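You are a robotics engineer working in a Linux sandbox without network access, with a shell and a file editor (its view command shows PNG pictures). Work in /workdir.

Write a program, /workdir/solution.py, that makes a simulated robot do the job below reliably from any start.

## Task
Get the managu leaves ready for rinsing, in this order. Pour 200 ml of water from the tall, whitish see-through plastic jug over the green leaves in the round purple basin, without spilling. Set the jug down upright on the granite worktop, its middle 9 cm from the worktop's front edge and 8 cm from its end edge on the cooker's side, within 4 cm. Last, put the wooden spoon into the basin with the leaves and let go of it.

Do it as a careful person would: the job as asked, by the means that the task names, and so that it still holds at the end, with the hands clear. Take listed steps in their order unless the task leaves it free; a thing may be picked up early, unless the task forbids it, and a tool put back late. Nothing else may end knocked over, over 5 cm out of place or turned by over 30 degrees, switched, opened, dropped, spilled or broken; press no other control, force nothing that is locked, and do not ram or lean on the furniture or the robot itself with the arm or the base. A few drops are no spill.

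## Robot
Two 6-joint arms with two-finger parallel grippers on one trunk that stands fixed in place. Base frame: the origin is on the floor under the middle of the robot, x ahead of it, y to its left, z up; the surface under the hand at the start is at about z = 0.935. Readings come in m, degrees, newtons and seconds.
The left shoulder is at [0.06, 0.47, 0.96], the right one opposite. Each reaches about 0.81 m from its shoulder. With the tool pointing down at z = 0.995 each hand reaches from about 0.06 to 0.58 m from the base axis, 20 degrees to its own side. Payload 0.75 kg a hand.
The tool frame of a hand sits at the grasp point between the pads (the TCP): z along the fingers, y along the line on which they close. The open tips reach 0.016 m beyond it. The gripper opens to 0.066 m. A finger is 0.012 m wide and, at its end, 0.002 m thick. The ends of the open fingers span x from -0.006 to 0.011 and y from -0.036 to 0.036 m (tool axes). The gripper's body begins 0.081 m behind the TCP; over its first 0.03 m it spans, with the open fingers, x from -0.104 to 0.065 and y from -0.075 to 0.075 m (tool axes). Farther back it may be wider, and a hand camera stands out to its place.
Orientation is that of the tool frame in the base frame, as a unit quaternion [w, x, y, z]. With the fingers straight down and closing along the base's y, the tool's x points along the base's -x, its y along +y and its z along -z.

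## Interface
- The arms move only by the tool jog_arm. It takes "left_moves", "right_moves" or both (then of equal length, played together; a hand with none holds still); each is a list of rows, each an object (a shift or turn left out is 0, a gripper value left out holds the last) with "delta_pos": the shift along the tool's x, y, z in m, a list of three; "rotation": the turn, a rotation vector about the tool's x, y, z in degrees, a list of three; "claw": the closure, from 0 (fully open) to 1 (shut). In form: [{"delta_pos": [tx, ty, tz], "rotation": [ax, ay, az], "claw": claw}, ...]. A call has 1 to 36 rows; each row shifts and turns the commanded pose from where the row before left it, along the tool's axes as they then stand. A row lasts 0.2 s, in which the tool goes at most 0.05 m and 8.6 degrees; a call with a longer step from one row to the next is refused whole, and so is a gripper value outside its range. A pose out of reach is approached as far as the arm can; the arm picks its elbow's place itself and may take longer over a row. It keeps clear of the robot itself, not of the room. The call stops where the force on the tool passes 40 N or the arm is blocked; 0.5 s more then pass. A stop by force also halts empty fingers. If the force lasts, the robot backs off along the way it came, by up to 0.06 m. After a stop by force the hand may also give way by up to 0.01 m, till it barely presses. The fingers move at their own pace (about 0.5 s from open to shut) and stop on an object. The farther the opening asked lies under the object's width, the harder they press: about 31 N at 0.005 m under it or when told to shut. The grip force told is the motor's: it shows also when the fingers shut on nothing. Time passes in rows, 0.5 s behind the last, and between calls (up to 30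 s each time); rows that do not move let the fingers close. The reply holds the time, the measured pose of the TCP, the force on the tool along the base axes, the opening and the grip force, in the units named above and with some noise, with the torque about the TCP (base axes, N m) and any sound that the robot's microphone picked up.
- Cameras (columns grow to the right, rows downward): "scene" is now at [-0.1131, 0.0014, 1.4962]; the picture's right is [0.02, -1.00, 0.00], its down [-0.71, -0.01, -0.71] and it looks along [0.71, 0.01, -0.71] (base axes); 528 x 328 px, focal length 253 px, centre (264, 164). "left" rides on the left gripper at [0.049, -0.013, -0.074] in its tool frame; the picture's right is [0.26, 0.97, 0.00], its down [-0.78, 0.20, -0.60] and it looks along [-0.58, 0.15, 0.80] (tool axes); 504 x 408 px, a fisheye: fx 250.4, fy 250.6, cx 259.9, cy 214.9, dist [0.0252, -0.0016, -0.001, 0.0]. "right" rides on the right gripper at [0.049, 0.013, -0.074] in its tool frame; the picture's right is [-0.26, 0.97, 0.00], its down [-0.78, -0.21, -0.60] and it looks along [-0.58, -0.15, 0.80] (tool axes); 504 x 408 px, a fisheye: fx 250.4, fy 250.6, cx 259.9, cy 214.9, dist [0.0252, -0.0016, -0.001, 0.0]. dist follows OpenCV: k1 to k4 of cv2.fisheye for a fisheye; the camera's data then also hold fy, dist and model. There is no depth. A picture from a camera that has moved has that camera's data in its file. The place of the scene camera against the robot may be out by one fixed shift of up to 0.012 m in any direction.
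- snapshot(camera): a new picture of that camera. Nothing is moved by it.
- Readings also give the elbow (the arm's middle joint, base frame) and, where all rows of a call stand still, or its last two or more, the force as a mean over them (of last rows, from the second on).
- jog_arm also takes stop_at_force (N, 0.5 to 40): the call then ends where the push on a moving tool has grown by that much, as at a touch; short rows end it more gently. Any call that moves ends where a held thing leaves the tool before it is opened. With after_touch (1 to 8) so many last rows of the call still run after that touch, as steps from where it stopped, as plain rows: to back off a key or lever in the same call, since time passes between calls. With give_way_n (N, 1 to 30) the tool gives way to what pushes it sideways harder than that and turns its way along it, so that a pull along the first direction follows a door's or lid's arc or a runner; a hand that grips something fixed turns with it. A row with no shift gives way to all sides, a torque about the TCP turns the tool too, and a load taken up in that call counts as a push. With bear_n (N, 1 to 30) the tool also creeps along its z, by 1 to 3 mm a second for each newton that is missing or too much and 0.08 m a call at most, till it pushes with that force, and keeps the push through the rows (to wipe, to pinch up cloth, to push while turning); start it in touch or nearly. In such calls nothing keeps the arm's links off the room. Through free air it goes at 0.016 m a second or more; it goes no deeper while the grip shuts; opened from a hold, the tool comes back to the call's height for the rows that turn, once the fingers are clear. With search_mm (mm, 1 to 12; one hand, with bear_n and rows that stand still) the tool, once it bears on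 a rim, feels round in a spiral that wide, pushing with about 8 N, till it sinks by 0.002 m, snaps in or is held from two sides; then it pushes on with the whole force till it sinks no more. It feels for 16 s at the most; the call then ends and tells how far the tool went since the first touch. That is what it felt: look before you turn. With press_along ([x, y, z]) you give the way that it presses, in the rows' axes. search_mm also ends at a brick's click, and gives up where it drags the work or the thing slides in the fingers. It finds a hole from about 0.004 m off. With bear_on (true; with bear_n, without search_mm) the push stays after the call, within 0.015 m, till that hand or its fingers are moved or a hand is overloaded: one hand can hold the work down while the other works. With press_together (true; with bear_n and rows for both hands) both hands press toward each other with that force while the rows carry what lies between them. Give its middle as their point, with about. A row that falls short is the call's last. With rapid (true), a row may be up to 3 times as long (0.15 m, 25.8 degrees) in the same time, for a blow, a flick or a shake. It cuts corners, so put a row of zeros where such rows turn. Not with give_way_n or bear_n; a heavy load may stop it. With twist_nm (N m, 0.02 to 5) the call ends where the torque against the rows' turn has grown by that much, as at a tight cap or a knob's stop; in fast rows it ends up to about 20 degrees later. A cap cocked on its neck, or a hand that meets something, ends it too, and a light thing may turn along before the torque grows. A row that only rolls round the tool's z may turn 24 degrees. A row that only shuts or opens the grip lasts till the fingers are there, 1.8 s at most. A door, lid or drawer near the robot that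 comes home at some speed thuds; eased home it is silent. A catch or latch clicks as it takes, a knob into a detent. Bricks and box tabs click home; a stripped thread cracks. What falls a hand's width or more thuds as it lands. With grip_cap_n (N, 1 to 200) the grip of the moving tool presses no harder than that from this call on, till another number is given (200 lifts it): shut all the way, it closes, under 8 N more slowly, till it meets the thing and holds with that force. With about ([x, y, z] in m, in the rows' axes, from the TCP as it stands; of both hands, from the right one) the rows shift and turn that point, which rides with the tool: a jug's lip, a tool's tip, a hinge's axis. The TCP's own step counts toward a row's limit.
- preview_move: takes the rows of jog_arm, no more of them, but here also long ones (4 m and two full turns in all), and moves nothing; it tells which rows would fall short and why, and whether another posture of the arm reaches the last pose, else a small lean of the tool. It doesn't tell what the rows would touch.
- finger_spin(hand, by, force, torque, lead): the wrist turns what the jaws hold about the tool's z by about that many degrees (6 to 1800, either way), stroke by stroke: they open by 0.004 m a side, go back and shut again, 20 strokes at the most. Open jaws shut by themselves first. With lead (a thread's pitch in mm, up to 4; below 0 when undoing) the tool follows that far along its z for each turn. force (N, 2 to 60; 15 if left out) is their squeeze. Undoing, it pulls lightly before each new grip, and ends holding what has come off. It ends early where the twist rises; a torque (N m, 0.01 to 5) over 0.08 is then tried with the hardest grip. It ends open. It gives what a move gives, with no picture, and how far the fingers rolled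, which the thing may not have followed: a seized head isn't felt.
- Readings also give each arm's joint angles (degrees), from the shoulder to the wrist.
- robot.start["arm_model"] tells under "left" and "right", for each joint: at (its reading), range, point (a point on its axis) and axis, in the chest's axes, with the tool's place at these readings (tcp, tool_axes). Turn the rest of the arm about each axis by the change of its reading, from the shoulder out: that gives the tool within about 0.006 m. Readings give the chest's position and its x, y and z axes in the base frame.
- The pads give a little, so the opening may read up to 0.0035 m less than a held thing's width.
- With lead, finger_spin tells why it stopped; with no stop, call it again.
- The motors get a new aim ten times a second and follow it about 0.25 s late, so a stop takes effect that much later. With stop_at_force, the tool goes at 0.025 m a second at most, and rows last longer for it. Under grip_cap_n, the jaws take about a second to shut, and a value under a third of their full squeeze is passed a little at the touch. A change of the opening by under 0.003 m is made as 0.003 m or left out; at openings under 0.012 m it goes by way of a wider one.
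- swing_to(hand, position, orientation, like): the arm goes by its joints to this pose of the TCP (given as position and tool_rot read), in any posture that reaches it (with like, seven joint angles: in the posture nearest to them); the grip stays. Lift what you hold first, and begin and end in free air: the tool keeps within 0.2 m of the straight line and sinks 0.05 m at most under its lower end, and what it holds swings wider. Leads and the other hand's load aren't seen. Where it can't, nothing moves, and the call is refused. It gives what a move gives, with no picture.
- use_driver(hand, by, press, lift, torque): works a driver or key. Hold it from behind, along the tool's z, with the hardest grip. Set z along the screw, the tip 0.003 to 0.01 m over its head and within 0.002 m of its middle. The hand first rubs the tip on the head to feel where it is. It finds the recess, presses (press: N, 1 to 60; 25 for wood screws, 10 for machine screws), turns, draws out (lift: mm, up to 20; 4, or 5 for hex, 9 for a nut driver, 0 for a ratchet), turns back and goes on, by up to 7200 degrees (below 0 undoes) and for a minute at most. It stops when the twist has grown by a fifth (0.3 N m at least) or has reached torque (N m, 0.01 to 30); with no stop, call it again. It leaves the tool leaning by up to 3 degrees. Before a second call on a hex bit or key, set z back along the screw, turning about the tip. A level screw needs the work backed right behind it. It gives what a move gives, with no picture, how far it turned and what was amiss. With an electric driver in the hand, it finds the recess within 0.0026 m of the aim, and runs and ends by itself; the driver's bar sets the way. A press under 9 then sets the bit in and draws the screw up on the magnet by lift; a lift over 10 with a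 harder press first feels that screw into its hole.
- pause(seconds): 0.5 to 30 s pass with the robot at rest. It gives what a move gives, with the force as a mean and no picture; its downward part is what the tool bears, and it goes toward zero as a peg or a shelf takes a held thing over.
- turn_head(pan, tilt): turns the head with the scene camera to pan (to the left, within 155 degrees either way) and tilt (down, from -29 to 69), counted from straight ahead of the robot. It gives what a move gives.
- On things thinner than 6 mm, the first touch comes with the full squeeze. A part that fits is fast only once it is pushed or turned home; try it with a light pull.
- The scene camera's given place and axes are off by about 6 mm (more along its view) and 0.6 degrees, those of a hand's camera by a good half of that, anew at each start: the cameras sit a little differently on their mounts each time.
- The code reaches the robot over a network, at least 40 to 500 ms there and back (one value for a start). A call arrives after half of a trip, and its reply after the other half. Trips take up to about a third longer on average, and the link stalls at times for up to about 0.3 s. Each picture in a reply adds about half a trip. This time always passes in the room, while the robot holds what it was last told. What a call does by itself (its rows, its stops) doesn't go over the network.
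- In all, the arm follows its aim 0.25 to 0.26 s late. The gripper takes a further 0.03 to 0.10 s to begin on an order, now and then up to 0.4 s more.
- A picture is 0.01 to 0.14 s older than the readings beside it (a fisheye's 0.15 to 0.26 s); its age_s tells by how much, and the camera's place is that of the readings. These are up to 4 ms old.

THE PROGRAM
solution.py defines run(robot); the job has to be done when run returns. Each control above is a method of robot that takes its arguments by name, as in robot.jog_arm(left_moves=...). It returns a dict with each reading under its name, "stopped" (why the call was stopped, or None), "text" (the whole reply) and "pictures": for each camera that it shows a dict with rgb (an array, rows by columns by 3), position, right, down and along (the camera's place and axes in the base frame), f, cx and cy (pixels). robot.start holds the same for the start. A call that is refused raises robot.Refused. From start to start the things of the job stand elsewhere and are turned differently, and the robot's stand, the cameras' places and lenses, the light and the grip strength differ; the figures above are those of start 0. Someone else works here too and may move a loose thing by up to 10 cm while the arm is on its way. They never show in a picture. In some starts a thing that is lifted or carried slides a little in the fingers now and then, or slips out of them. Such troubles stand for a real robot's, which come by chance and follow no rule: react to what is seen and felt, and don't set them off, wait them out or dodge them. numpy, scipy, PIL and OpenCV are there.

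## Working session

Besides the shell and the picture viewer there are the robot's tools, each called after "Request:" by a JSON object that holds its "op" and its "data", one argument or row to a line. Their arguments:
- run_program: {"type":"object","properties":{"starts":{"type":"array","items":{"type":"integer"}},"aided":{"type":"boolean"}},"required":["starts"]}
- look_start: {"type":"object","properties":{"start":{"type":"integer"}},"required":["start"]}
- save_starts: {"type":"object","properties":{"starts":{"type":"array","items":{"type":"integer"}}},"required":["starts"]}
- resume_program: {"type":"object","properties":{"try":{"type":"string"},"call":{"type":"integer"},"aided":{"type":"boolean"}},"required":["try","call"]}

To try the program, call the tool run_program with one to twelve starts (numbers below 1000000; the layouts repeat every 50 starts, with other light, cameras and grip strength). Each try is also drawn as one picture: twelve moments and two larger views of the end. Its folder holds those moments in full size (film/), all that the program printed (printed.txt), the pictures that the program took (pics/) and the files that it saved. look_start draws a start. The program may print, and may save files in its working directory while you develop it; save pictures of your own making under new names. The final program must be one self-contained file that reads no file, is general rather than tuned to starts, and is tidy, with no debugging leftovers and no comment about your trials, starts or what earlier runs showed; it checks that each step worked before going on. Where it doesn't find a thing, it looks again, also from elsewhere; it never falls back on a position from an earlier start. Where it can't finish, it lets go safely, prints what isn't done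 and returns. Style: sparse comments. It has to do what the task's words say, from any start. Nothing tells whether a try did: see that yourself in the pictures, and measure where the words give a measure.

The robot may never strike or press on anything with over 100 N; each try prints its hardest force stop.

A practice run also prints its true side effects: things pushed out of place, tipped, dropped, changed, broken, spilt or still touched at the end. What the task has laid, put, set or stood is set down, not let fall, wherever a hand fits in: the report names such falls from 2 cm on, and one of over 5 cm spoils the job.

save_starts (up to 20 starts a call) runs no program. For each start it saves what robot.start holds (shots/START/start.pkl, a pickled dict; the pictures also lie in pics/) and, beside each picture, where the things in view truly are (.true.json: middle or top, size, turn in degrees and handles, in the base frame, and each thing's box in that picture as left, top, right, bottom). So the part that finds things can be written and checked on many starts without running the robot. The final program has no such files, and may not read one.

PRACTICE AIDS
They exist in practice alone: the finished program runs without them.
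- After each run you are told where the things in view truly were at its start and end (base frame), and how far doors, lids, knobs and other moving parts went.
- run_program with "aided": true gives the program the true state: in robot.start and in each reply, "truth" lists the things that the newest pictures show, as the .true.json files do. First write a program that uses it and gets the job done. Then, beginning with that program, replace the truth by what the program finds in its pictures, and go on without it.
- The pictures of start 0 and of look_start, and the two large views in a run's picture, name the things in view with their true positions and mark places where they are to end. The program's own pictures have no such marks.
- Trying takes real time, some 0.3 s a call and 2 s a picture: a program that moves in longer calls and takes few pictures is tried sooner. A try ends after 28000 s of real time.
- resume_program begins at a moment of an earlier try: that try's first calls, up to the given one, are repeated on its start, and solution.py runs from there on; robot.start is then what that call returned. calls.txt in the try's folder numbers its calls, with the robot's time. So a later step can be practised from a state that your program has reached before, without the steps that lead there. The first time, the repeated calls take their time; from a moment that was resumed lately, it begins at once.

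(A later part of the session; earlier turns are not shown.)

```bash
cd /workdir; ls; ls src dev; wc -l src/*.py; cat dev/build.sh; cat src/a_geom.py src/b_calib.py
```

```text
__pycache__
dev
pics
runs
shots
solution.py
src
start0
dev:
D.pkl
O.pkl
a.png
ba.pkl
build.sh
cam.py
e1.py
e2.py
e3.py
e4.py
e5.py
e6.py
enh.py
feas.py
gmap.pkl
gmap.py
h.py
hooks.py
lib0.py
m1.png
mont.py
rec.py
replay.py
sp.py
standing.py
summ.py
t.py
t2.py
wdata.py
wt.py
wtrack.py
x_collect.py

src:
a_geom.py
b_calib.py
c_jug.py
d_find.py
e_arm.py
f_plan.py
g_job.py
  238 src/a_geom.py
  120 src/b_calib.py
  250 src/c_jug.py
  143 src/d_find.py
  246 src/e_arm.py
  154 src/f_plan.py
  502 src/g_job.py
 1653 total
#!/bin/bash
cd /workdir; cat src/[a-y]_*.py > solution.py
if [ "$1" != final ]; then python3 - "$@" <<'P'
import sys
h=open('dev/hooks.py').read()+''.join(open(f).read() for f in sys.argv[1:])
open('solution.py','a').write('\nSTANDING='+repr(open('dev/standing.py').read())+'\nHOOKS='+repr(h)+'\n'+open('dev/rec.py').read())
P
fi
python3 -m py_compile solution.py && wc -l solution.py
"""Pour 200 ml of water over the leaves, set the jug down, put the spoon into the basin."""
import itertools

import cv2
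import numpy as np
from scipy.ndimage import gaussian_filter1d, map_coordinates
from scipy.spatial import cKDTree
from scipy.spatial.transform import Rotation

TOP = 0.935
UP = np.array([0.0, 0.0, 1.0])


class Trouble(Exception):
    """A step that did not work."""


# ---------------------------------------------------------------- geometry

def unit(v):
    v = np.asarray(v, float)
    return v / np.maximum(np.linalg.norm(v, axis=-1, keepdims=True), 1e-12)


def rot(vec):
    return Rotation.from_rotvec(np.array(vec, float), degrees=True).as_matrix()


def rotvec(R):
    return Rotation.from_matrix(R).as_rotvec(degrees=True)


def about(axis, angle):
    a = np.radians(angle)
    i, j = (axis + 1) % 3, (axis + 2) % 3
    R = np.zeros(np.shape(a) + (3, 3))
    R[..., axis, axis] = 1
    R[..., i, i] = R[..., j, j] = np.cos(a)
    R[..., j, i] = np.sin(a)
    R[..., i, j] = -np.sin(a)
    return R


def rx(angle):
    return about(0, angle)


def ry(angle):
    return about(1, angle)


def rz(angle):
    return about(2, angle)


def heading(angle):
    return rz(angle)[..., 0]


def azimuth(v):
    return np.degrees(np.arctan2(v[..., 1], v[..., 0]))


def wrap(angle):
    return (angle + 180.0) % 360.0 - 180.0


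def frame(z, x):
    """Axes with this z, and their x as near as may be to this x."""
    z = unit(z)
    x = unit(x - z * np.sum(z * x, -1, keepdims=True))
    return np.stack([x, np.cross(z, x), np.broadcast_to(z, x.shape)], -1)


def pose(p, R=np.eye(3)):
    p = np.asarray(p, float)
    T = np.zeros(np.broadcast_shapes(p.shape[:-1], R.shape[:-2]) + (4, 4))
    T[..., :3, :3], T[..., :3, 3], T[..., 3, 3] = R, p, 1
    return T


def inv(T):
    return np.linalg.inv(T)


def apply(T, points):
    return points @ np.swapaxes(T[..., :3, :3], -1, -2) + (T[..., None, :3, 3] if np.ndim(points) > 1 else T[..., :3, 3])


def shifted(T, by):
    return pose(by) @ T


def nudged(T, x):
    """T shifted by x[:3] and turned about its origin by x[3:], in base axes."""
    return pose(T[:3, 3] + x[:3], rot(x[3:6]) @ T[:3, :3])


def between(A, B, step=0.02, turn=4.0):
    """Poses on the straight way from A to B, A left out."""
    v = rotvec(B[:3, :3] @ A[:3, :3].T)
    d = B[:3, 3] - A[:3, 3]
    n = int(max(np.linalg.norm(d) / step, np.linalg.norm(v) / turn)) + 1
    t = np.arange(1, n + 1)[:, None] / n
    return pose(A[:3, 3] + t * d, rot(t * v) @ A[:3, :3])


def tilt_of(T):
    return np.degrees(np.arccos(np.clip(T[2, 2], -1, 1)))


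def ring(radius, z, angles):
    return heading(angles) * np.reshape(radius, (-1, 1)) + UP * np.reshape(z, (-1, 1))


def grid(*axes):
    return np.array(list(itertools.product(*axes)), float)


# ---------------------------------------------------------------- arm kinematics

LOW = np.array([-175.0, -75, 22, -175, 8, -175])
HIGH = np.array([175.0, 70, 160, 175, 126, 175])
ELBOW_OFFSET, UPPER_ARM, FOREARM, HAND_LENGTH = 0.0596, 0.3, 0.3, 0.1997
SIGN = {"left": -1, "right": 1}


def shoulder(side):
    return np.array([0.06, -0.47 * SIGN[side], 0.96])


def links(side, q):
    """Tool pose, elbow and wrist for joint angles q."""
    s = SIGN[side]
    base = rz(s * q[..., 0])
    elbow = shoulder(side) + base @ ry(q[..., 1]) @ [ELBOW_OFFSET, 0, UPPER_ARM]
    fore = base @ ry(q[..., 1] + q[..., 2])
    wrist = elbow + FOREARM * fore[..., 2]
    R = fore @ rz(s * q[..., 3]) @ ry(q[..., 4]) @ rz(s * q[..., 5])
    return pose(wrist + HAND_LENGTH * R[..., 2], R), elbow, wrist


def forward(side, q):
    return links(side, q)[0]


def inverse(side, T):
    """Joint angles with the elbow up and the wrist bent forward; NaN out of reach."""
    s = SIGN[side]
    w = T[..., :3, 3] - HAND_LENGTH * T[..., :3, 2] - shoulder(side)
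    d, upper = np.linalg.norm(w, axis=-1), np.hypot(ELBOW_OFFSET, UPPER_ARM)
    with np.errstate(invalid="ignore"):
        bend = np.degrees(np.arccos((d * d - upper ** 2 - FOREARM ** 2) / (2 * upper * FOREARM)))
        lean = np.degrees(np.arccos(w[..., 2] / d) - np.arccos((d * d + upper ** 2 - FOREARM ** 2) / (2 * upper * d)))
    lift = lean - np.degrees(np.arctan2(ELBOW_OFFSET, UPPER_ARM))
    M = np.swapaxes(rz(azimuth(w)) @ ry(lean + bend), -1, -2) @ T[..., :3, :3]
    return np.stack([s * azimuth(w), lift, lean + bend - lift, s * azimuth(M[..., 2]),
                     np.degrees(np.arccos(np.clip(M[..., 2, 2], -1, 1))),
                     s * np.degrees(np.arctan2(M[..., 2, 1], -M[..., 2, 0]))], -1)


def joint_margin(q):
    """Degrees left to the joints' ends, to a stretched elbow and to a straight wrist."""
    rolls = (HIGH - np.abs(q))[..., 3::2] * np.sin(np.radians(np.minimum(q[..., 4:5], 90)))
    room = np.concatenate([q - LOW, HIGH - q, rolls], -1)
    return np.nan_to_num(room.min(-1), nan=-99.0)


# ---------------------------------------------------------------- pictures

class View:
    """A picture with its camera; T is the best known pose of the camera."""

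    def __init__(self, data):
        self.rgb = np.ascontiguousarray(data["rgb"])
        self.told = pose(data["position"], frame(data["along"], np.array(data["right"], float)))
        self.T = self.told
        self.focal = np.array([data["f"], data.get("fy", data["f"])], float)
        self.centre = np.array([data["cx"], data["cy"]], float) - 0.5
        self.dist = data["dist"] if data.get("model") == "fisheye" else None
        self.soft = cv2.GaussianBlur(self.rgb.astype(np.float32), (0, 0), 0.7)
        self.white = self.soft.min(-1)
        self.log = np.log(self.soft + 8)
        self.tint = 600 * (self.log[..., 1] - self.log[..., 0])
        self.purple = self.log @ np.float32([50, -100, 50])
        self.orange = self.log @ np.float32([100, 0, -100])
        self.seen = np.pad(np.ones(np.array(self.white.shape) - 6, np.uint8), 3)
        if self.dist is not None:
            rows, columns = np.indices(self.seen.shape)
            self.seen[np.hypot(columns - self.centre[0], rows - self.centre[1]) > 1.1 * self.focal[0]] = 0

    @property
    def eye(self):
        return self.T[:3, 3]

    def stretch(self, angle):
        a, k = angle * angle, self.dist
        return 1 + a * (k[0] + a * (k[1] + a * (k[2] + a * k[3])))

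    def project(self, points):
        X = (points - self.eye) @ self.T[:3, :3]
        if self.dist is None:
            return X[..., :2] / np.maximum(X[..., 2:], 1e-3) * self.focal + self.centre
        angle = np.arctan2(np.hypot(X[..., :1], X[..., 1:2]), X[..., 2:])
        return unit(X[..., :2]) * angle * self.stretch(angle) * self.focal + self.centre

    def rays(self, pixels):
        """Directions in the camera's own axes."""
        xy = (pixels - self.centre) / self.focal
        if self.dist is None:
            return unit(np.concatenate([xy, np.ones_like(xy[..., :1])], -1))
        angle = bent = np.linalg.norm(xy, axis=-1, keepdims=True)
        for _ in range(5):
            angle = bent / self.stretch(angle)
        return np.concatenate([unit(xy) * np.sin(angle), np.cos(angle)], -1)

    def hide(self, solids):
        """Leave out of the picture what lies behind these sets of points."""
        for points in solids:
            lines = np.linspace(0, 1, 5)[:, None, None, None] * (points[:, None] - points) + points
            hull = cv2.convexHull(np.round(self.project(lines.reshape(-1, 3))).astype(np.int32))
            cv2.fillConvexPoly(self.seen, hull, 0)
            cv2.polylines(self.seen, [hull], True, 0, 12)

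    def inside(self, pixels):
        column, row = np.moveaxis(np.clip(np.nan_to_num(pixels), 0, np.array(self.seen.shape[::-1]) - 1).astype(int), -1, 0)
        return self.seen[row, column] > 0

    def sample(self, image, pixels):
        if image.ndim == 3:
            return np.stack([self.sample(image[..., k], pixels) for k in range(image.shape[2])], -1)
        return map_coordinates(image, [pixels[..., 1], pixels[..., 0]], order=1, mode="nearest")

    def plan(self, xs, ys, z=TOP):
        """The picture laid onto a level plane, rows along x, and where that is seen."""
        X, Y = np.meshgrid(xs, ys, indexing="ij")
        px = self.project(np.dstack([X, Y, np.full_like(X, z)])).astype(np.float32)
        return cv2.remap(self.rgb, px[..., 0], px[..., 1], cv2.INTER_CUBIC), self.inside(px)


# ---------------------------------------------------------------- calibration on the granite's speckles

def speckles(view):
    """Features of the worktop: their places in plan, their rays and their descriptors."""
    step = 0.001
    xs = np.arange(-0.35, 0.4, step) + view.eye[0]
    ys = np.arange(-0.4, 0.4, step) + view.eye[1]
    flat, seen = view.plan(xs, ys)
    far = np.hypot(xs[:, None] - view.eye[0], ys - view.eye[1])
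    colour = cv2.blur(flat, (15, 15)).astype(float) + 1
    plain = (colour.min(-1) > 0.68 * colour.max(-1)) & (far < 2.6 * (view.eye[2] - TOP))
    mask = cv2.erode((seen & plain).astype(np.uint8), np.ones((7, 7), np.uint8))
    keys, descriptors = cv2.SIFT_create(1500, contrastThreshold=0.025).detectAndCompute(flat[..., 1].copy(), mask)
    small = [i for i, k in enumerate(keys) if k.size < 12]
    if len(small) < 12:
        return None
    places = np.array([[xs[0] + keys[i].pt[1] * step, ys[0] + keys[i].pt[0] * step, TOP] for i in small])
    return places[:, :2], unit((places - view.eye) @ view.T[:3, :3]), descriptors[small]


def common_rays(a, b):
    if a is None or b is None:
        return None
    pairs = np.array([[m.queryIdx, m.trainIdx] for m, n in cv2.BFMatcher().knnMatch(a[2], b[2], k=2)
                      if m.distance < 0.8 * n.distance], int).reshape(-1, 2)
    pairs = pairs[np.linalg.norm(a[0][pairs[:, 0]] - b[0][pairs[:, 1]], axis=1) < 0.09]
    if len(pairs) < 15:
        return None
    _, good = cv2.findHomography(a[0][pairs[:, 0]], b[0][pairs[:, 1]], cv2.RANSAC, 0.0012)
    if good is None or good.sum() < 15:
        return None
    pairs = pairs[good.ravel() > 0]
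    pairs = pairs[np.argsort(a[0][pairs[:, 0]].sum(1))][::1 + len(pairs) // 40]
    return a[1][pairs[:, 0]], b[1][pairs[:, 1]]


class Calibration:
    """Joint offsets, a shift and the camera's seat, fitted so that the hand's pictures of the worktop agree."""

    SPREAD = np.array([1.0, 0.5, 0.5, 3.5, 3.5, 4.0] + [0.004] * 3 + [0.004] * 3 + [0.4] * 3)
    PLAY = np.array([0.0015] * 3 + [0.3] * 3)

    def __init__(self, side, home, camera):
        self.side = side
        self.home = inverse(side, home)
        self.mount = inv(home) @ camera
        self.x, self.expected = np.zeros(15), np.zeros(15)
        self.views, self.joints, self.features, self.play, self.matches = [], [], [], [], []

    def shift(self, x):
        return x[6:9] + (forward(self.side, self.home) - forward(self.side, self.home + x[:6]))[:3, 3]

    def tool(self, q, x=None):
        """The true tool pose at the readings q."""
        x = self.x if x is None else x
        return shifted(forward(self.side, q + x[:6]), self.shift(x))

    def readings(self, T):
        """The joint readings at which the tool truly is at T."""
        return inverse(self.side, shifted(T, -self.shift(self.x))) - self.x[:6]

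    def seat(self, x=None):
        return nudged(self.mount, (self.x if x is None else x)[9:])

    def cameras(self, x):
        T = self.tool(np.array(self.joints), x[:15]) @ self.seat(x[:15])
        play = x[15:].reshape(-1, 6)
        return pose(T[:, :3, 3] + play[:, :3], rot(play[:, 3:]) @ T[:, :3, :3])

    def place(self, view):
        view.T = self.tool(inverse(self.side, view.told @ inv(self.mount))) @ self.seat()
        return view

    def align(self, seen, known):
        """Turn and shift the whole arm, which the worktop cannot tell, so that a place is seen where it is known to be."""
        pivot = self.tool(self.home)[:3, 3]
        turn = wrap(azimuth(known - pivot) - azimuth(seen - pivot))
        change = np.zeros(15)
        change[0], change[6:8] = SIGN[self.side] * turn, (known - pivot - rz(turn) @ (seen - pivot))[:2]
        self.x, self.expected = self.x + change, self.expected + change

    def add(self, view):
        """Take a picture into the fit; tells whether it shares speckles with an earlier one."""
        self.place(view)
        features = speckles(view)
        found = [(i, len(self.views), common_rays(other, features)) for i, other in enumerate(self.features)]
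        found = sorted((m for m in found if m[2] is not None), key=lambda m: -len(m[2][0]))[:5]
        self.views.append(view)
        self.joints.append(inverse(self.side, view.told @ inv(self.mount)))
        self.features.append(features)
        self.play.append(np.zeros(6))
        self.matches += found
        if found:
            self.solve()
        return bool(found)

    def solve(self):
        first, second = (np.concatenate([[m[k]] * len(m[2][0]) for m in self.matches]) for k in (0, 1))
        rays_a, rays_b = (np.concatenate([m[2][k] for m in self.matches]) for k in (0, 1))
        spread = np.concatenate([self.SPREAD] + [self.PLAY] * len(self.views))

        def misfit(u):
            T = self.cameras(u * spread)
            d = np.einsum("nij,nj->ni", T[first, :3, :3], rays_a)
            spot = T[first, :3, 3] + d * (TOP - T[first, 2:3, 3]) / d[:, 2:]
            return (unit(spot - T[second, :3, 3]) - np.einsum("nij,nj->ni", T[second, :3, :3], rays_b)) / 0.002

        u = np.concatenate([self.x] + self.play) / spread
        prior = np.concatenate([self.expected, np.zeros(6 * len(self.views))]) / spread
        for tolerance in (30, 8, 3, 1.5, 1.5):
            r = misfit(u)
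            weight = np.repeat(1 / (1 + (r ** 2).sum(1) / tolerance ** 2), 3)
            J = np.array([(misfit(u + 1e-3 * e) - r).ravel() / 1e-3 for e in np.eye(len(u))])
            u = u - np.linalg.solve((J * weight) @ J.T + np.eye(len(u)), (J * weight) @ r.ravel() + u - prior)
        x = u * spread
        self.x, self.play = x[:15], list(x[15:].reshape(-1, 6))
        for view, T in zip(self.views, self.cameras(x)):
            view.T = T
```

```bash
cd /workdir; cat src/c_jug.py
```

```text
# ---------------------------------------------------------------- fitting shapes to edges

class Edges:
    """Points on a model's edges with their tangents and the way to the darker side."""

    def __init__(self, points, tangents, outward, keep=slice(None)):
        self.points, self.tangents, self.outward = (np.broadcast_to(a, points.shape)[keep] for a in (points, tangents, outward))

    def __add__(self, other):
        return Edges(*(np.concatenate([getattr(self, k), getattr(other, k)]) for k in ("points", "tangents", "outward")))

    def pixels(self, view, T):
        px = view.project(apply(T, self.points))
        along = unit(view.project(apply(T, self.points + 1e-3 * self.tangents)) - px)
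        across = along[..., ::-1] * [1, -1]
        out = view.project(apply(T, self.points + 1e-3 * self.outward)) - px
        return px, across * np.sign(np.sum(across * out, -1, keepdims=True))


def edge_score(view, image, px, across, cap):
    """How well a picture falls off across these edge points, each counting for 1 at most."""
    fall = view.sample(image, px - 1.5 * across) - view.sample(image, px + 1.5 * across)
    return (np.tanh(fall / cap) * view.inside(px)).sum(-1)


def find_edges(view, image, px, across, reach):
    """Offsets to the steepest fall near each edge point, and its height; in a colour image any change counts."""
    steps = np.arange(-reach - 2, reach + 2.01, 0.5)
    along = across[:, None, ::-1] * [1, -1]
    line = px[:, None] + steps[:, None] * across[:, None]
    profile = np.mean([view.sample(image, line + a * along) for a in (-1.2, 0, 1.2)], 0)
    fall = -gaussian_filter1d(profile, 1.2, axis=1, order=1, mode="nearest") * 6
    if image.ndim == 3:
        fall = np.sqrt(np.mean(fall ** 2, -1))
    k = 2 + np.argmax((fall * np.exp(-0.5 * (steps / reach) ** 2))[:, 2:-2], 1)
    rows = np.arange(len(k))
    before, peak, after = fall[rows, k - 1], fall[rows, k], fall[rows, k + 1]
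    offset = steps[k] + 0.5 * np.clip(0.5 * (before - after) / np.minimum(before - 2 * peak + after, -1e-6), -1, 1)
    return offset, np.maximum(peak, 0) * view.inside(px)


def fit_edges(model, x, spread, reaches):
    """Fit x so that the edges of model(x) lie on the pictures' edges.

    model(x) lists (view, image, full contrast, edges, function of x that gives the edges' places).
    Returns x and, for each entry, the share of its points that found their edge."""
    prior = x = np.array(x, float)
    for reach in reaches:
        terms = []
        for view, image, contrast, edges, places in model(x):
            px, across = edges.pixels(view, np.eye(4))
            offset, fall = find_edges(view, image, px, across, reach)
            terms.append((view, places, px + offset[:, None] * across, across, np.clip(fall / contrast - 0.2, 0, 1)))

        def misfit(y):
            return np.concatenate([((v.project(places(y)) - goal) * across).sum(1) for v, places, goal, across, _ in terms])

        strength = np.concatenate([t[4] for t in terms])
        for tolerance in (0.5 * reach, 0.25 * reach):
            r = misfit(x)
            weight = strength / (1 + (r / max(tolerance, 0.6)) ** 2) / 0.7 ** 2
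            J = np.array([(misfit(x + 1e-3 * e) - r) / 1e-3 for e in np.diag(spread)])
            x = x - spread * np.linalg.solve((J * weight) @ J.T + np.eye(len(x)), (J * weight) @ r + (x - prior) / spread)
    hits = np.split((np.abs(misfit(x)) < 1.2) & (strength > 0.2), np.cumsum([len(t[4]) for t in terms])[:-1])
    return x, [h.sum() / max(len(h), 12) for h in hits]


def rigid(view, image, contrast, edges, placing, x):
    """An entry for fit_edges: edges that move with the pose placing(x)."""
    T = placing(x)
    now = Edges(apply(T, edges.points), edges.tangents @ T[:3, :3].T, edges.outward @ T[:3, :3].T)
    return view, image, contrast, now, lambda y: apply(placing(y), edges.points)


# ---------------------------------------------------------------- the jug: origin under its axis, x toward the spout

JUG_HEIGHT, JUG_FOOT, JUG_FLARE, JUG_WALL, JUG_FLOOR = 0.210, 0.0521, 0.0455, 0.002, 0.003
SPOUT, SPOUT_WIDTH, SPOUT_ROOT, SHORE_DROP = 0.0155, 17.7, 0.188, 0.0105
LIP = np.array([0.0772, 0.0, JUG_HEIGHT])
JUG_MIDDLE = np.array([-0.012, 0.0, 0.0])
HANDLE = np.array([[-0.1005, 0.05], [-0.1018, 0.11], [-0.103, 0.165], [-0.099, 0.179], [-0.087, 0.186], [-0.066, 0.186]])
HANDLE_HALF = np.array([0.0045, 0.0105])


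def jug_radius(z):
    return JUG_FOOT + JUG_FLARE * z


def rim_points(angles):
    return ring(jug_radius(JUG_HEIGHT) + SPOUT * np.exp(-(wrap(angles) / SPOUT_WIDTH) ** 2), JUG_HEIGHT, angles)


def body_edges(eye, spout=True):
    """The jug's outline as seen from eye, in the jug's frame."""
    def facing(angles):
        return heading(angles) @ eye - jug_radius(eye[2])

    a = np.arange(-180.0, 180.0, 5.0)
    rim = rim_points(a) if spout else ring(jug_radius(JUG_HEIGHT), JUG_HEIGHT, a)
    tangents = unit(np.roll(rim, -1, 0) - np.roll(rim, 1, 0))
    edges = Edges(rim, tangents, heading(a), (facing(a) < 0) == (eye[2] > JUG_HEIGHT))
    a = np.arange(0.0, 360.0, 8.0)
    edges += Edges(ring(JUG_FOOT - 0.0012, 0.002, a), heading(a + 90), heading(a), facing(a) > 0.03)
    reach = np.hypot(*eye[:2])
    if reach > jug_radius(eye[2]) + 0.01:
        for side in (-1, 1):
            angle = azimuth(eye) + side * np.degrees(np.arccos(jug_radius(eye[2]) / reach))
            z = np.arange(0.012, 0.16 if spout and abs(wrap(angle)) < 35 else 0.2, 0.008)
            edges += Edges(ring(jug_radius(z), z, angle), UP + JUG_FLARE * heading(angle), heading(angle))
    return edges


def off_body(eye, points, gap=0.004):
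    """Whether the lines of sight through these points miss the jug's body."""
    line = eye + np.linspace(0.3, 2.0, 70)[:, None, None] * (points - eye)
    within = (line[..., 2] > -gap) & (line[..., 2] < JUG_HEIGHT + gap)
    return ~np.any(within & (np.hypot(line[..., 0], line[..., 1]) < jug_radius(line[..., 2]) + gap), 0)


def handle_line(count):
    length = np.concatenate([[0], np.cumsum(np.linalg.norm(np.diff(HANDLE, axis=0), axis=1))])
    s = np.linspace(0, length[-1], count)
    return np.stack([np.interp(s, length, HANDLE[:, 0]), 0 * s, np.interp(s, length, HANDLE[:, 1])], -1)


def handle_edges(eye):
    line = handle_line(24)
    tangents = unit(np.gradient(line, axis=0))
    thin, wide = np.cross(tangents, [0, 1, 0]), np.array([0.0, 1.0, 0.0])
    across = unit(np.cross(tangents, line - eye))
    corner = thin * HANDLE_HALF[0] * np.tanh(3 * (across * thin).sum(1, keepdims=True))
    corner += wide * HANDLE_HALF[1] * np.tanh(3 * across[:, 1:2])
    left, right = (Edges(line + s * corner, tangents, s * across, off_body(eye, line + s * corner)) for s in (1, -1))
    return left + right


def jug_edges(eye):
    return body_edges(eye) + handle_edges(eye)


def round_edges(eye):
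    return body_edges(eye, spout=False)


def standing(x):
    return pose([x[0], x[1], TOP], rz(x[2]))


def water_volume(T, level):
    """Millilitres in the jug at pose T when the surface is at that height."""
    dz = 0.0005
    z = np.arange(JUG_FLOOR + dz / 2, JUG_HEIGHT, dz)
    r = jug_radius(z) - JUG_WALL
    u = np.clip((T[2, 3] + z * T[2, 2] - level) / (r * max(np.hypot(T[2, 0], T[2, 1]), 1e-3)), -1, 1)
    return 1e6 * dz * np.sum(r * r * (np.arccos(u) - u * np.sqrt(1 - u * u)))


def water_level(T, volume):
    levels = T[2, 3] + np.linspace(-0.06, 0.14, 101)
    volumes = np.array([water_volume(T, level) for level in levels])
    return np.interp(volume, volumes + 1e-6 * np.arange(len(levels)), levels)


def fit_standing(views, T, outline=jug_edges):
    """Place and turn of the jug on the worktop, and the share of its outline that was seen."""
    def placing(y):
        return nudged(standing(y), [0, 0, y[3], y[4], y[5], 0])

    def model(y):
        return [rigid(v, v.white, 30, outline(apply(inv(placing(y)), v.eye)), placing, y) for v in views]

    x, shares = fit_edges(model, [*T[:2, 3], azimuth(T[:3, 0]), 0, 0, 0], np.array([0.02, 0.02, 10, 0.001, 0.2, 0.2]), (6, 4, 3, 2))
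    return placing(x), shares


def fit_held(view, T):
    """The pose of the jug in the air, from its outline, and the share of that which was seen."""
    def placing(y):
        return T @ pose(UP * 0.15) @ nudged(np.eye(4), y) @ pose(-UP * 0.15)

    def model(y):
        return [rigid(view, view.soft, 25, body_edges(apply(inv(placing(y)), view.eye)), placing, y)]

    x, shares = fit_edges(model, np.zeros(6), np.repeat([0.004, 1.5], 3), (8, 5, 3, 2, 2))
    return placing(x), shares[0]


def find_held(view, T):
    """Poses at which the jug may hang by its handle, about at T, each with the share of its outline that shows."""
    yield fit_held(view, T)
    hinge = pose([-0.106, 0, 0.16])
    changes = grid(np.arange(-0.008, 0.009, 0.004), [0], np.arange(-0.024, 0.009, 0.004), [0], range(-6, 13, 3), range(-21, 22, 3))
    jugs = T @ hinge @ pose(changes[:, :3], rz(changes[:, 5]) @ ry(changes[:, 4])) @ inv(hinge)
    px, across = body_edges(apply(inv(T), view.eye)).pixels(view, jugs)
    score = edge_score(view, view.white, px, across * leeway(view, T[:3, 3]), 20)
    yield from sorted((fit_held(view, jugs[k]) for k in np.argsort(-score)[:36:6]), key=lambda fit: -fit[1])


def capacity(T):
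    """The millilitres that the jug keeps at this pose; the water leaves it at the root of the spout."""
    return water_volume(T, apply(T, ring(jug_radius(SPOUT_ROOT) - JUG_WALL, SPOUT_ROOT, np.arange(-30, 31, 5.0)))[:, 2].min())


def tilt_to_keep(volume):
    tilts = np.arange(88.0, 40.0, -1.5)
    return np.interp(volume, [capacity(pose(np.zeros(3), ry(tilt))) for tilt in tilts], tilts)


def shoreline(T, level):
    """Where the water's surface meets the floor and the wall of the tilted jug, in its frame: left, right, chord."""
    up, depth = T[2, :3], level - T[2, 3]
    slope = np.hypot(*up[:2])
    tip = (depth + (JUG_FOOT - JUG_WALL) * slope) / max(up[2] - JUG_FLARE * slope, 1e-3)
    z = JUG_FLOOR + (np.clip(tip, 0.02, 0.15) - JUG_FLOOR) * np.sin(np.linspace(0, 1.5, 28))
    r = jug_radius(z) - JUG_WALL
    half = np.degrees(np.arccos(np.clip((up[2] * z - depth) / (r * slope), -0.995, 0.9995)))
    left, right = (ring(r, z, azimuth(-up) + side * half) for side in (1, -1))
    return left, right, np.linspace(left[0], right[0], 16)


def shore_points(T, level):
    return np.concatenate([line[2:-1] for line in shoreline(T, level)])


def water_edges(T, level):
    tangents = unit(np.concatenate([np.gradient(line, axis=0)[2:-1] for line in shoreline(T, level)])) @ T[:3, :3].T
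    points = apply(T, shore_points(T, level))
    across = np.cross(tangents, UP)
    return Edges(points, tangents, across * np.sign(np.sum(across * (points - points.mean(0)), 1, keepdims=True)))


def read_water(view, T, volumes):
    """The tilted jug's pose and the millilitres in it, from a picture into its mouth, and how much of both showed."""
    levels = [water_level(T, volume) - SHORE_DROP * T[2, 2] for volume in volumes]
    level = max(levels, key=lambda h: edge_score(view, view.tint, *water_edges(T, h).pixels(view, np.eye(4)), 25))

    def placing(y):
        return T @ pose(LIP * [0, 0, 1]) @ nudged(np.eye(4), y) @ pose(-LIP * [0, 0, 1])

    def plumbed(y):
        return pose(apply(placing(y), UP * 0.1), rot([*y[6:8], 0]) @ placing(y)[:3, :3]) @ pose(-UP * 0.1)

    def model(y):
        return [rigid(view, view.soft, 25, body_edges(apply(inv(placing(y)), view.eye)), placing, y),
                (view, view.tint, 15, water_edges(placing(y), y[8]), lambda z: apply(placing(z), shore_points(plumbed(z), z[8])))]

    x, shares = fit_edges(model, [0] * 8 + [level], np.array([0.005] * 3 + [2.0] * 3 + [0.5] * 2 + [0.01]), (5, 3, 2, 2))
    return placing(x), water_volume(plumbed(x), x[8] + SHORE_DROP * T[2, 2]), min(shares)
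```

```bash
cd /workdir; cat src/d_find.py src/e_arm.py
```

```text
# ---------------------------------------------------------------- finding things

BASIN_RIM, BASIN_FOOT, BASIN_HEIGHT, LEAVES_HEIGHT = 0.139, 0.103, 0.116, 0.04
SPOON_LENGTH, SPOON_AXIS = 0.299, 0.006
PLAN_STEP = 0.002
PLAN_X, PLAN_Y = np.arange(0.08, 0.9, PLAN_STEP), np.arange(-0.65, 0.65, PLAN_STEP)


def leeway(view, place):
    """How much wider than usual to look across an edge, to allow for a few millimetres at this place."""
    return max(1.0, 0.003 * view.focal[0] / np.linalg.norm(view.eye - place - 0.1 * UP))


def search_round(view, image, contrast, outline, xs, ys):
    """The best place for a round thing with this outline, and the share of the outline that shows there."""
    best = (None, -1.0)
    places = grid(xs, ys, [TOP])
    away = np.linalg.norm((view.eye - places)[:, :2], axis=1)
    for band in np.unique(np.round(away / 0.04)):
        part = places[np.round(away / 0.04) == band]
        edges = outline(np.array([0.04 * band + 1e-3, 0, view.eye[2] - TOP]))
        px, across = edges.pixels(view, pose(part, rz(azimuth(view.eye - part))))
        score = edge_score(view, image, px, across * leeway(view, part[0]), contrast) / len(edges.points)
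        if score.max() > best[1]:
            best = part[np.argmax(score), :2], score.max()
    return best


def basin_edges(eye):
    a = np.arange(0.0, 360.0, 5.0)
    facing = heading(a) @ eye - BASIN_FOOT - (BASIN_RIM - BASIN_FOOT) * eye[2] / BASIN_HEIGHT
    return (Edges(ring(BASIN_RIM, BASIN_HEIGHT - 0.002, a), heading(a + 90), heading(a), facing < 0)
            + Edges(ring(BASIN_FOOT, 0.003, a), heading(a + 90), heading(a), facing > 0.03))


def find_basin(view):
    """The middle of the purple basin's foot, or None."""
    place, share = search_round(view, view.purple, 20, basin_edges, np.arange(0.2, 0.8, 0.008), np.arange(-0.4, 0.4, 0.008))
    if share < 0.25:
        return None

    def placing(y):
        return standing([*y, 0])

    def model(y):
        return [rigid(view, view.purple, 25, basin_edges(apply(inv(placing(y)), view.eye)), placing, y)]

    return placing(fit_edges(model, place, np.array([0.02, 0.02]), (4, 3, 2))[0])[:3, 3]


def spot_jug(view, near=(0.48, 0.23), within=0.32):
    """The middle of the jug's foot, from its body's outline alone, or None."""
    span = np.arange(-within, within, 0.005)
    place, share = search_round(view, view.white, 20, round_edges, near[0] + span, near[1] + span)
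    return np.append(place, TOP) if share > 0.3 else None


def evidence(view, T, outline):
    """How many points of this outline of the jug show, less those that fail to."""
    px, across = outline(apply(inv(T), view.eye)).pixels(view, T)
    return edge_score(view, view.white, px, across * leeway(view, T[:3, 3]), 20) - 0.35 * view.inside(px).sum()


def find_jug(views, near):
    """The standing jug's pose from those pictures that agree with the newest, and how many more are needed."""
    place = spot_jug(views[-1], near, 0.13)
    views = [v for v in views if place is not None and evidence(v, pose(place), round_edges) > 0]
    if not views:
        return None, 1
    turns = pose(fit_standing(views, pose(place), round_edges)[0][:3, 3], rz(np.arange(0.0, 360.0, 4.0)))
    T, shares = fit_standing(views, max(turns, key=lambda T: sum(evidence(v, T, jug_edges) for v in views)))
    return T, max(3 - sum(share > 0.45 for share in shares), int(sum(evidence(v, T, handle_edges) for v in views) < 20))


def granite_map(views):
    """From 0 to 1, how speckled each place of the plan looks in the picture that shows it best."""
    granite = 0
    for view in views:
        flat, seen = view.plan(PLAN_X, PLAN_Y)
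        grey = np.log(flat.astype(np.float32).mean(-1) + 25)
        grain = cv2.cornerMinEigenVal(grey - cv2.GaussianBlur(grey, (0, 0), 3), 5)
        colour = cv2.blur(flat, (5, 5)).astype(float) + 1
        grain = np.sqrt(np.maximum(grain, 0)) * (colour.min(-1) > 0.62 * colour.max(-1))
        granite = np.maximum(granite, seen * np.clip(grain / np.percentile(grain[seen], 92), 0, 1))
    return granite


def find_corner(views):
    """Where the speckled granite ends at the front and on the left, or None."""
    total, band = cv2.integral(granite_map(views)), 12
    i, j = np.meshgrid(np.arange(band, 250), np.arange(len(PLAN_Y) - 300, len(PLAN_Y) - 3 * band), indexing="ij")

    def mean(i0, i1, j0, j1):
        return (total[i1, j1] - total[i0, j1] - total[i1, j0] + total[i0, j0]) / ((i1 - i0) * (j1 - j0))

    front = mean(i, i + band, j - 200, j) - mean(i - band, i, j - 200, j + band)
    end = mean(i, i + 60, j - band, j) - mean(i - band, i + 60, j, j + band)
    beyond = mean(i, i + 40, j, j + 3 * band)
    k = np.unravel_index(np.argmax(2 * front + end - beyond), i.shape)
    return np.array([PLAN_X[i[k]], PLAN_Y[j[k]], TOP]) if min(front[k], end[k]) > 0.1 else None


def spoon_shape(turn):
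    """On a patch of the plan round the spoon's middle: the distance along it, and how far inside its outline."""
    span = np.arange(-85, 86) * PLAN_STEP
    x, y, _ = np.moveaxis(grid(span, span, [0]).reshape(171, 171, 3) @ rz(turn), -1, 0)
    half = np.maximum(0.006, 0.024 * np.sqrt(np.maximum(1 - ((x - 0.1065) / 0.043) ** 2, 0)))
    return x, np.minimum(half - np.abs(y), SPOON_LENGTH / 2 - np.abs(x))


def find_spoon(view, near=None):
    """The wooden spoon lying on the worktop: a pose at its middle with x toward its bowl, or None."""
    points = grid(PLAN_X, PLAN_Y, [TOP + SPOON_AXIS]).reshape(len(PLAN_X), len(PLAN_Y), 3)
    px = view.project(points)
    orange, seen = view.sample(view.orange, px), view.inside(px)
    orange = np.clip(np.where(seen, orange, np.median(orange[seen])) + 128, 0, 255)
    wood = np.clip((orange - cv2.medianBlur(orange.astype(np.uint8), 61) - 25) / 12, -1, 1) * seen
    away = 0 if near is None else np.linalg.norm(points - near[:3, 3], axis=-1)
    best = (-np.inf, None, None)
    for turn in range(0, 360, 4) if near is None else azimuth(near[:3, 0]) + np.arange(-5, 6):
        depth = spoon_shape(turn)[1]
        score = cv2.filter2D(wood, -1, np.tanh(depth / 0.001) * (depth > -0.008), borderType=cv2.BORDER_CONSTANT)
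        score = score - 500 * away - 1e4 * (away > 0.016)
        best = max(best, (score.max(), np.unravel_index(np.argmax(score), score.shape), turn), key=lambda fit: fit[0])
    _, (i, j), turn = best
    spoon = pose(points[i, j], rz(turn))
    if near is None:
        return find_spoon(view, spoon)
    along, depth = spoon_shape(turn)
    patch = np.pad(wood, 85)[i:i + 171, j:j + 171]
    parts = [patch[(depth > 0.002) & (patch != 0) & (np.abs(along - x) < 0.025)] for x in np.arange(-0.125, 0.13, 0.05)]
    shares = [np.mean(part > 0) for part in parts if len(part) > 25]
    return spoon if len(shares) > 1 and min(shares) > 0.35 and np.mean(shares) > 0.75 else None


def wood_in_basin(view, basin):
    """The area of wood that shows through the basin's mouth."""
    places = grid(*[np.arange(-0.12, 0.12, PLAN_STEP)] * 2, [BASIN_HEIGHT])
    px = view.project(basin + places[np.hypot(places[:, 0], places[:, 1]) < 0.12])
    colour = view.sample(view.soft, px)
    return PLAN_STEP ** 2 * np.sum((view.sample(view.orange, px) > 25) & (colour[:, 0] > 1.1 * colour[:, 1]) & view.inside(px))


# ---------------------------------------------------------------- keeping clear

FULL_OPENING = 0.066
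FINGER = np.array([[0.016, -0.005, 0.006, 0.003], [-0.008, -0.009, 0.01, 0.014],
                   [-0.032, -0.016, 0.017, 0.034], [-0.062, -0.022, 0.022, 0.04]])
HAND = np.concatenate([grid([-0.035, 0, 0.035], np.linspace(-0.075, 0.075, 7), [-0.081, -0.11]),
                       grid([0.045, 0.068], [-0.03, 0, 0.03], [-0.062, -0.1]),
                       grid([-0.075, -0.105, -0.13], [-0.028, 0, 0.028], [-0.09, -0.125, -0.16]),
                       grid([-0.045, 0, 0.045], [-0.045, 0, 0.045], [-0.14, -0.19, -0.24])])


def finger_points(opening, side):
    return np.array([[x, side * (opening / 2 + y), z] for z, *xs, thick in FINGER for x in xs for y in (0, thick)])


def hand_points(opening):
    """Points on the hand; without its fingers if opening is None."""
    return HAND if opening is None else np.concatenate([HAND, finger_points(opening, 1), finger_points(opening, -1)])


def ring_gap(points, middle, inner, outer, height):
    away = np.hypot(points[..., 0] - middle[0], points[..., 1] - middle[1])
    side, above = np.maximum(inner - away, away - outer), points[..., 2] - TOP - height
    return np.where((side > 0) & (above > 0), np.hypot(side, above), np.maximum(side, above))


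def cloud_gap(points, cloud):
    return cKDTree(cloud.reshape(-1, 3)).query(points, distance_upper_bound=0.12)[0] - 0.025


class Room:
    """Where the things of the job are, and how far points are from them and from the other things."""

    LOW_CLUTTER, BACK_CLUTTER, TALL_CLUTTER = 0.085, 0.16, 0.26

    def __init__(self):
        self.corner = self.basin = self.jug = self.spoon = self.free = None
        self.jug_doubt = 0.0

    def basin_gap(self, points):
        return ring_gap(points, self.basin, -1, BASIN_RIM, BASIN_HEIGHT)

    def jug_gap(self, points):
        points = apply(inv(self.jug), points) + TOP * UP
        parts = [(0, 0.115 + self.jug_doubt)] if self.jug_doubt else [(0, 0.063), (0.06, 0.02), (-0.075, 0.015), (-0.1, 0.015)]
        return np.min([ring_gap(points, (x, 0), -1, r, JUG_HEIGHT) for x, r in parts], 0)

    def kitchen_gap(self, points):
        """To the wall, and to what stands along the back and at the far end of the worktop."""
        x, y, z = np.moveaxis(points - self.corner, -1, 0)
        back = np.maximum(np.maximum(0.32 - x, y + 0.22), z - self.BACK_CLUTTER)
        far = np.maximum(np.maximum(0.25 - x, y + 0.86), z - self.TALL_CLUTTER)
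        return np.minimum(np.minimum(back, far), 0.55 - x)

    def gap(self, points):
        """For a hand on its way."""
        gap = np.minimum(self.kitchen_gap(points), points[..., 2] - TOP - self.LOW_CLUTTER)
        return np.min([gap, self.basin_gap(points), self.jug_gap(points)], 0)

    def gap_without_jug(self, points):
        gap = np.minimum(self.kitchen_gap(points), points[..., 2] - TOP - 0.06)
        return np.minimum(gap, self.basin_gap(points))

    def map_free(self, views):
        """Note how far each place on the worktop is from where something other than the spoon may stand."""
        places = grid(PLAN_X, PLAN_Y, [TOP]).reshape(len(PLAN_X), len(PLAN_Y), 3)
        x, y, _ = np.moveaxis(apply(inv(self.spoon), places), -1, 0)
        free = cv2.blur(granite_map(views), (7, 7)) > 0.3
        free |= (np.abs(y) < 0.035) & (np.abs(x) < SPOON_LENGTH / 2 + 0.015)
        free |= (places[..., 0] < self.corner[0] + 0.02) | (self.basin_gap(places) < 0)
        free = cv2.morphologyEx(free.astype(np.uint8), cv2.MORPH_CLOSE, np.ones((15, 15), np.uint8))
        self.free = cv2.distanceTransform(free, cv2.DIST_L2, 5) * PLAN_STEP

    def gap_at_spoon(self, points):
        """The hand may go down to the bare worktop, and into the basin."""
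        cells = np.nan_to_num((points[..., :2] - [PLAN_X[0], PLAN_Y[0]]) / PLAN_STEP)
        free = self.free[tuple(np.moveaxis(np.clip(cells, 0, np.array(self.free.shape) - 1).astype(int), -1, 0))]
        clutter = np.maximum(np.minimum(points[..., 2] - TOP - self.LOW_CLUTTER, self.kitchen_gap(points)), free - 0.002)
        wall = ring_gap(points, self.basin, BASIN_RIM - 0.02, BASIN_RIM, BASIN_HEIGHT)
        leaves = ring_gap(points, self.basin, -1, BASIN_RIM, LEAVES_HEIGHT - 0.02)
        return np.min([clutter, wall, leaves, self.jug_gap(points)], 0)


# ---------------------------------------------------------------- an arm

class Arm:
    def __init__(self, robot, side, room):
        self.robot, self.side, self.room, self.partner = robot, side, room, None
        self.note(robot.start)
        self.home = self.q
        self.calibration = Calibration(side, self.told, View(robot.start["pictures"][side]).told)

    def note(self, reply):
        w, *xyz = reply[self.side + "_tool_rot"]
        self.told = pose(reply[self.side + "_position"], Rotation.from_quat([*xyz, w]).as_matrix())
        self.q = inverse(self.side, self.told)
        self.opening = reply[self.side + "_opening"]
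        self.force = np.array(reply[self.side + "_ft_force"])
        return reply.get("stopped")

    @property
    def tool(self):
        return self.calibration.tool(self.q)

    def jog(self, rows, **options):
        return self.note(self.robot.jog_arm(**{self.side + "_moves": rows}, **options))

    def grip(self, opening, **options):
        self.jog([{"claw": 1 - opening / FULL_OPENING}] * 3, **options)

    def follow(self, path, step=0.035, turn=7.0, rest=0):
        """Go along these joint readings."""
        path = np.concatenate([[self.q], path])
        if not np.abs(np.diff(path, axis=0)).max() < 90:
            raise Trouble(f"the {self.side} hand cannot reach that far")
        path = np.concatenate([np.linspace(path[:-1], path[1:], 4, endpoint=False, axis=1).reshape(-1, 6), path[-1:]])
        T = forward(self.side, path)
        cost = np.max([np.linalg.norm(np.diff(T[:, :3, 3], axis=0), axis=1) / step,
                       np.linalg.norm(rotvec(T[1:, :3, :3] @ np.swapaxes(T[:-1, :3, :3], 1, 2)), axis=1) / turn,
                       np.abs(np.diff(path, axis=0)).max(1) / (2 * turn)], 0)
        way = np.concatenate([[0], np.cumsum(cost + 1e-9)])
        count = int(way[-1]) + 1 + 2 * (way[-1] > 2)
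        speed = np.minimum(np.minimum(np.arange(1, count + 1), np.arange(count, 0, -1)), 3)
        marks = np.cumsum(speed) / speed.sum() * way[-1]
        poses = forward(self.side, np.stack([np.interp(marks, way, joint) for joint in path.T], -1))
        parts = np.array_split(np.arange(count), 1 + (count - 1) // (34 - rest))
        for part in parts:
            steps = inv(np.concatenate([[T[0] if part[0] == 0 else poses[part[0] - 1]], poses[part[:-1]]])) @ poses[part]
            rows = [{"delta_pos": S[:3, 3].tolist(), "rotation": rotvec(S[:3, :3]).tolist()} for S in steps]
            stopped = self.jog(rows + [{}] * rest * (part is parts[-1]))
            if stopped:
                raise Trouble(f"the {self.side} hand was stopped: {stopped}")

    def line(self, *poses):
        """Joint readings along straight lines from here through these poses."""
        return self.calibration.readings(np.concatenate([between(A, B) for A, B in zip((self.tool,) + poses, poses)]))

    def move(self, *poses, **pace):
        self.follow(self.line(*poses), **pace)

    def settle(self, T, near=0.0015, tries=3):
        """The joints are soft: go on asking for what is missing."""
        for _ in range(tries):
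            error = inv(T) @ self.tool
            if np.linalg.norm(error[:3, 3]) < near and np.linalg.norm(rotvec(error[:3, :3])) < near * 600:
                break
            self.move(T, step=0.008, turn=2)

    def body(self, q, opening=FULL_OPENING):
        """Points on the hand and round the forearm."""
        _, elbow, wrist = links(self.side, q)
        forearm = [np.linspace(elbow, wrist, 6, axis=-2) + 0.045 * way for way in np.concatenate([np.eye(3), -np.eye(3)])]
        return np.concatenate([apply(self.calibration.tool(q), hand_points(opening))] + forearm, -2)

    def free_air(self, points):
        return np.minimum(self.room.gap(points), cloud_gap(points, self.partner.body(self.partner.q)))

    def clearance(self, q, gap=None, opening=FULL_OPENING):
        """The least distance of the hand and the forearm from things, for each set of joint readings."""
        return (gap or self.free_air)(self.body(q, opening)).min(-1)

    def ease(self, poses, gap, opening=FULL_OPENING):
        """For each path of tool poses, its room to the joints' ends and to things: 1 is ample, under 0 is none."""
        q = self.calibration.readings(poses)
        ease = np.array(joint_margin(q).min(-1) / 15)
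        ease[ease > 0] = np.minimum(ease[ease > 0], self.clearance(q[ease > 0], gap, opening).min(-1) / 0.025)
        return np.minimum(ease, 1)

    def route(self, goal, clearance=None, margin=0.03):
        """A way through free air to these joint readings, or None."""
        clearance = clearance or self.clearance
        need = min(margin, clearance(np.array([self.q, goal])).min() - 0.003)
        chance = np.random.default_rng(0)
        t = np.linspace(0, 1, 13)[1:, None]
        for spread in (0, 0.25, 0.5, 1, 1.5, 2):
            count = 80 if spread else 1
            detour = spread * ([0, -12, -12, 0, 0, 0] + chance.normal(size=(count, 1, 6)) * [8, 8, 10, 12, 12, 0])
            vias = self.q + chance.uniform(0, 0.3, (count, 2, 1)) * [[1], [-1]] * (goal - self.q) + [[0], [1]] * (goal - self.q)
            stops = np.concatenate([np.tile(self.q, (count, 1, 1)), vias + detour, np.tile(goal, (count, 1, 1))], 1)
            paths = (stops[:, :-1, None] + t * np.diff(stops, axis=1)[:, :, None]).reshape(count, -1, 6)
            paths = paths[joint_margin(paths).min(1) > min(3, joint_margin(self.q) - 1)]
            if len(paths):
                gaps = clearance(paths).min(1)
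                if gaps.max() >= need:
                    return paths[np.argmax(np.minimum(gaps, 2 * margin))]

    def travel(self, goal, clearance=None, check=None, **pace):
        """Go through free air to these joint readings; check is called every few centimetres."""
        path = self.route(goal, clearance)
        if path is None:
            raise Trouble(f"there is no free way for the {self.side} hand")
        length = np.cumsum(np.linalg.norm(np.diff(self.body(path), axis=0), axis=-1).max(1))
        for part in np.split(path, np.unique(np.searchsorted(length[:-1], np.arange(0.1, length[-1] - 0.03, 0.1)) + 1)) if check else [path]:
            self.follow(part, **pace)
            if check:
                check()

    def hooded(self, view):
        """The view in its true place, without what the fingers hide."""
        tool = self.calibration.place(view).T @ inv(self.calibration.seat())
        view.hide([apply(tool, finger_points(self.opening, side)) for side in (1, -1)])
        return view

    def look(self, calibrate=False):
        view = self.hooded(View(self.robot.snapshot(camera=self.side)["pictures"][self.side]))
        if calibrate:
            self.calibration.add(view)
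        return view

    def viewpoints(self, target, eyes, above=(12, 26)):
        """Joint readings that put the camera at one of the eyes, with the target above the fingers."""
        turns = np.array([rz(roll) @ rx(-angle) for roll in range(0, 360, 20) for angle in above])
        cameras = pose(eyes[:, None], frame(target - eyes, np.array([0.6, 0.8, 0]))[:, None] @ turns).reshape(-1, 4, 4)
        q = self.calibration.readings(cameras @ inv(self.calibration.seat()))
        q = q[joint_margin(q) > 10]
        return q[self.clearance(q) > 0.04]

    def watch(self, points, eyes, avoid=None):
        """Go where the camera, at one of the eyes and rather a high one, has all these points in sight."""
        lens = self.hooded(View(self.robot.start["pictures"][self.side]))
        spare = cv2.distanceTransform(lens.seen, cv2.DIST_L2, 5)
        q = self.viewpoints(points.mean(0), eyes, (10, 20, 26, 32))
        if avoid is not None:
            q = q[cloud_gap(self.body(q), avoid).min(-1) > 0.02]
        cameras = self.calibration.tool(q) @ self.calibration.seat()
        sight = np.minimum(lens.sample(spare, lens.project(apply(lens.T @ inv(cameras), points))), 20)
        worth = sight.min(1) + 2 * sight.mean(1) + np.minimum(joint_margin(q), 20) / 2 - np.abs(q - self.q).sum(1) / 60
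        self.visit(q[np.argsort(-worth - 60 * cameras[:, 2, 3])])

    def visit(self, choices):
        """Go to the first of these joint readings to which there is a free way."""
        goal = next((q for q in choices[:10] if self.clearance(q) > 0.03 and self.route(q) is not None), None)
        if goal is None:
            raise Trouble(f"the {self.side} hand finds no place to look from")
        self.travel(goal, rest=3)

    def survey(self, target, eyes, count):
        """Pictures of the target with the wrist bent in ways as different as may be."""
        q = self.viewpoints(target, eyes)
        for _ in range(count):
            used = np.array(self.calibration.joints + [self.home])
            fresh = np.linalg.norm((q[:, None] - used) * [2, 1, 1, 1, 1.3, 0.5], axis=-1).min(1)
            self.visit(q[np.argsort(np.abs(q - self.q).max(1) * 0.15 - np.minimum(fresh, 70))])
            yield self.look(calibrate=True)
```

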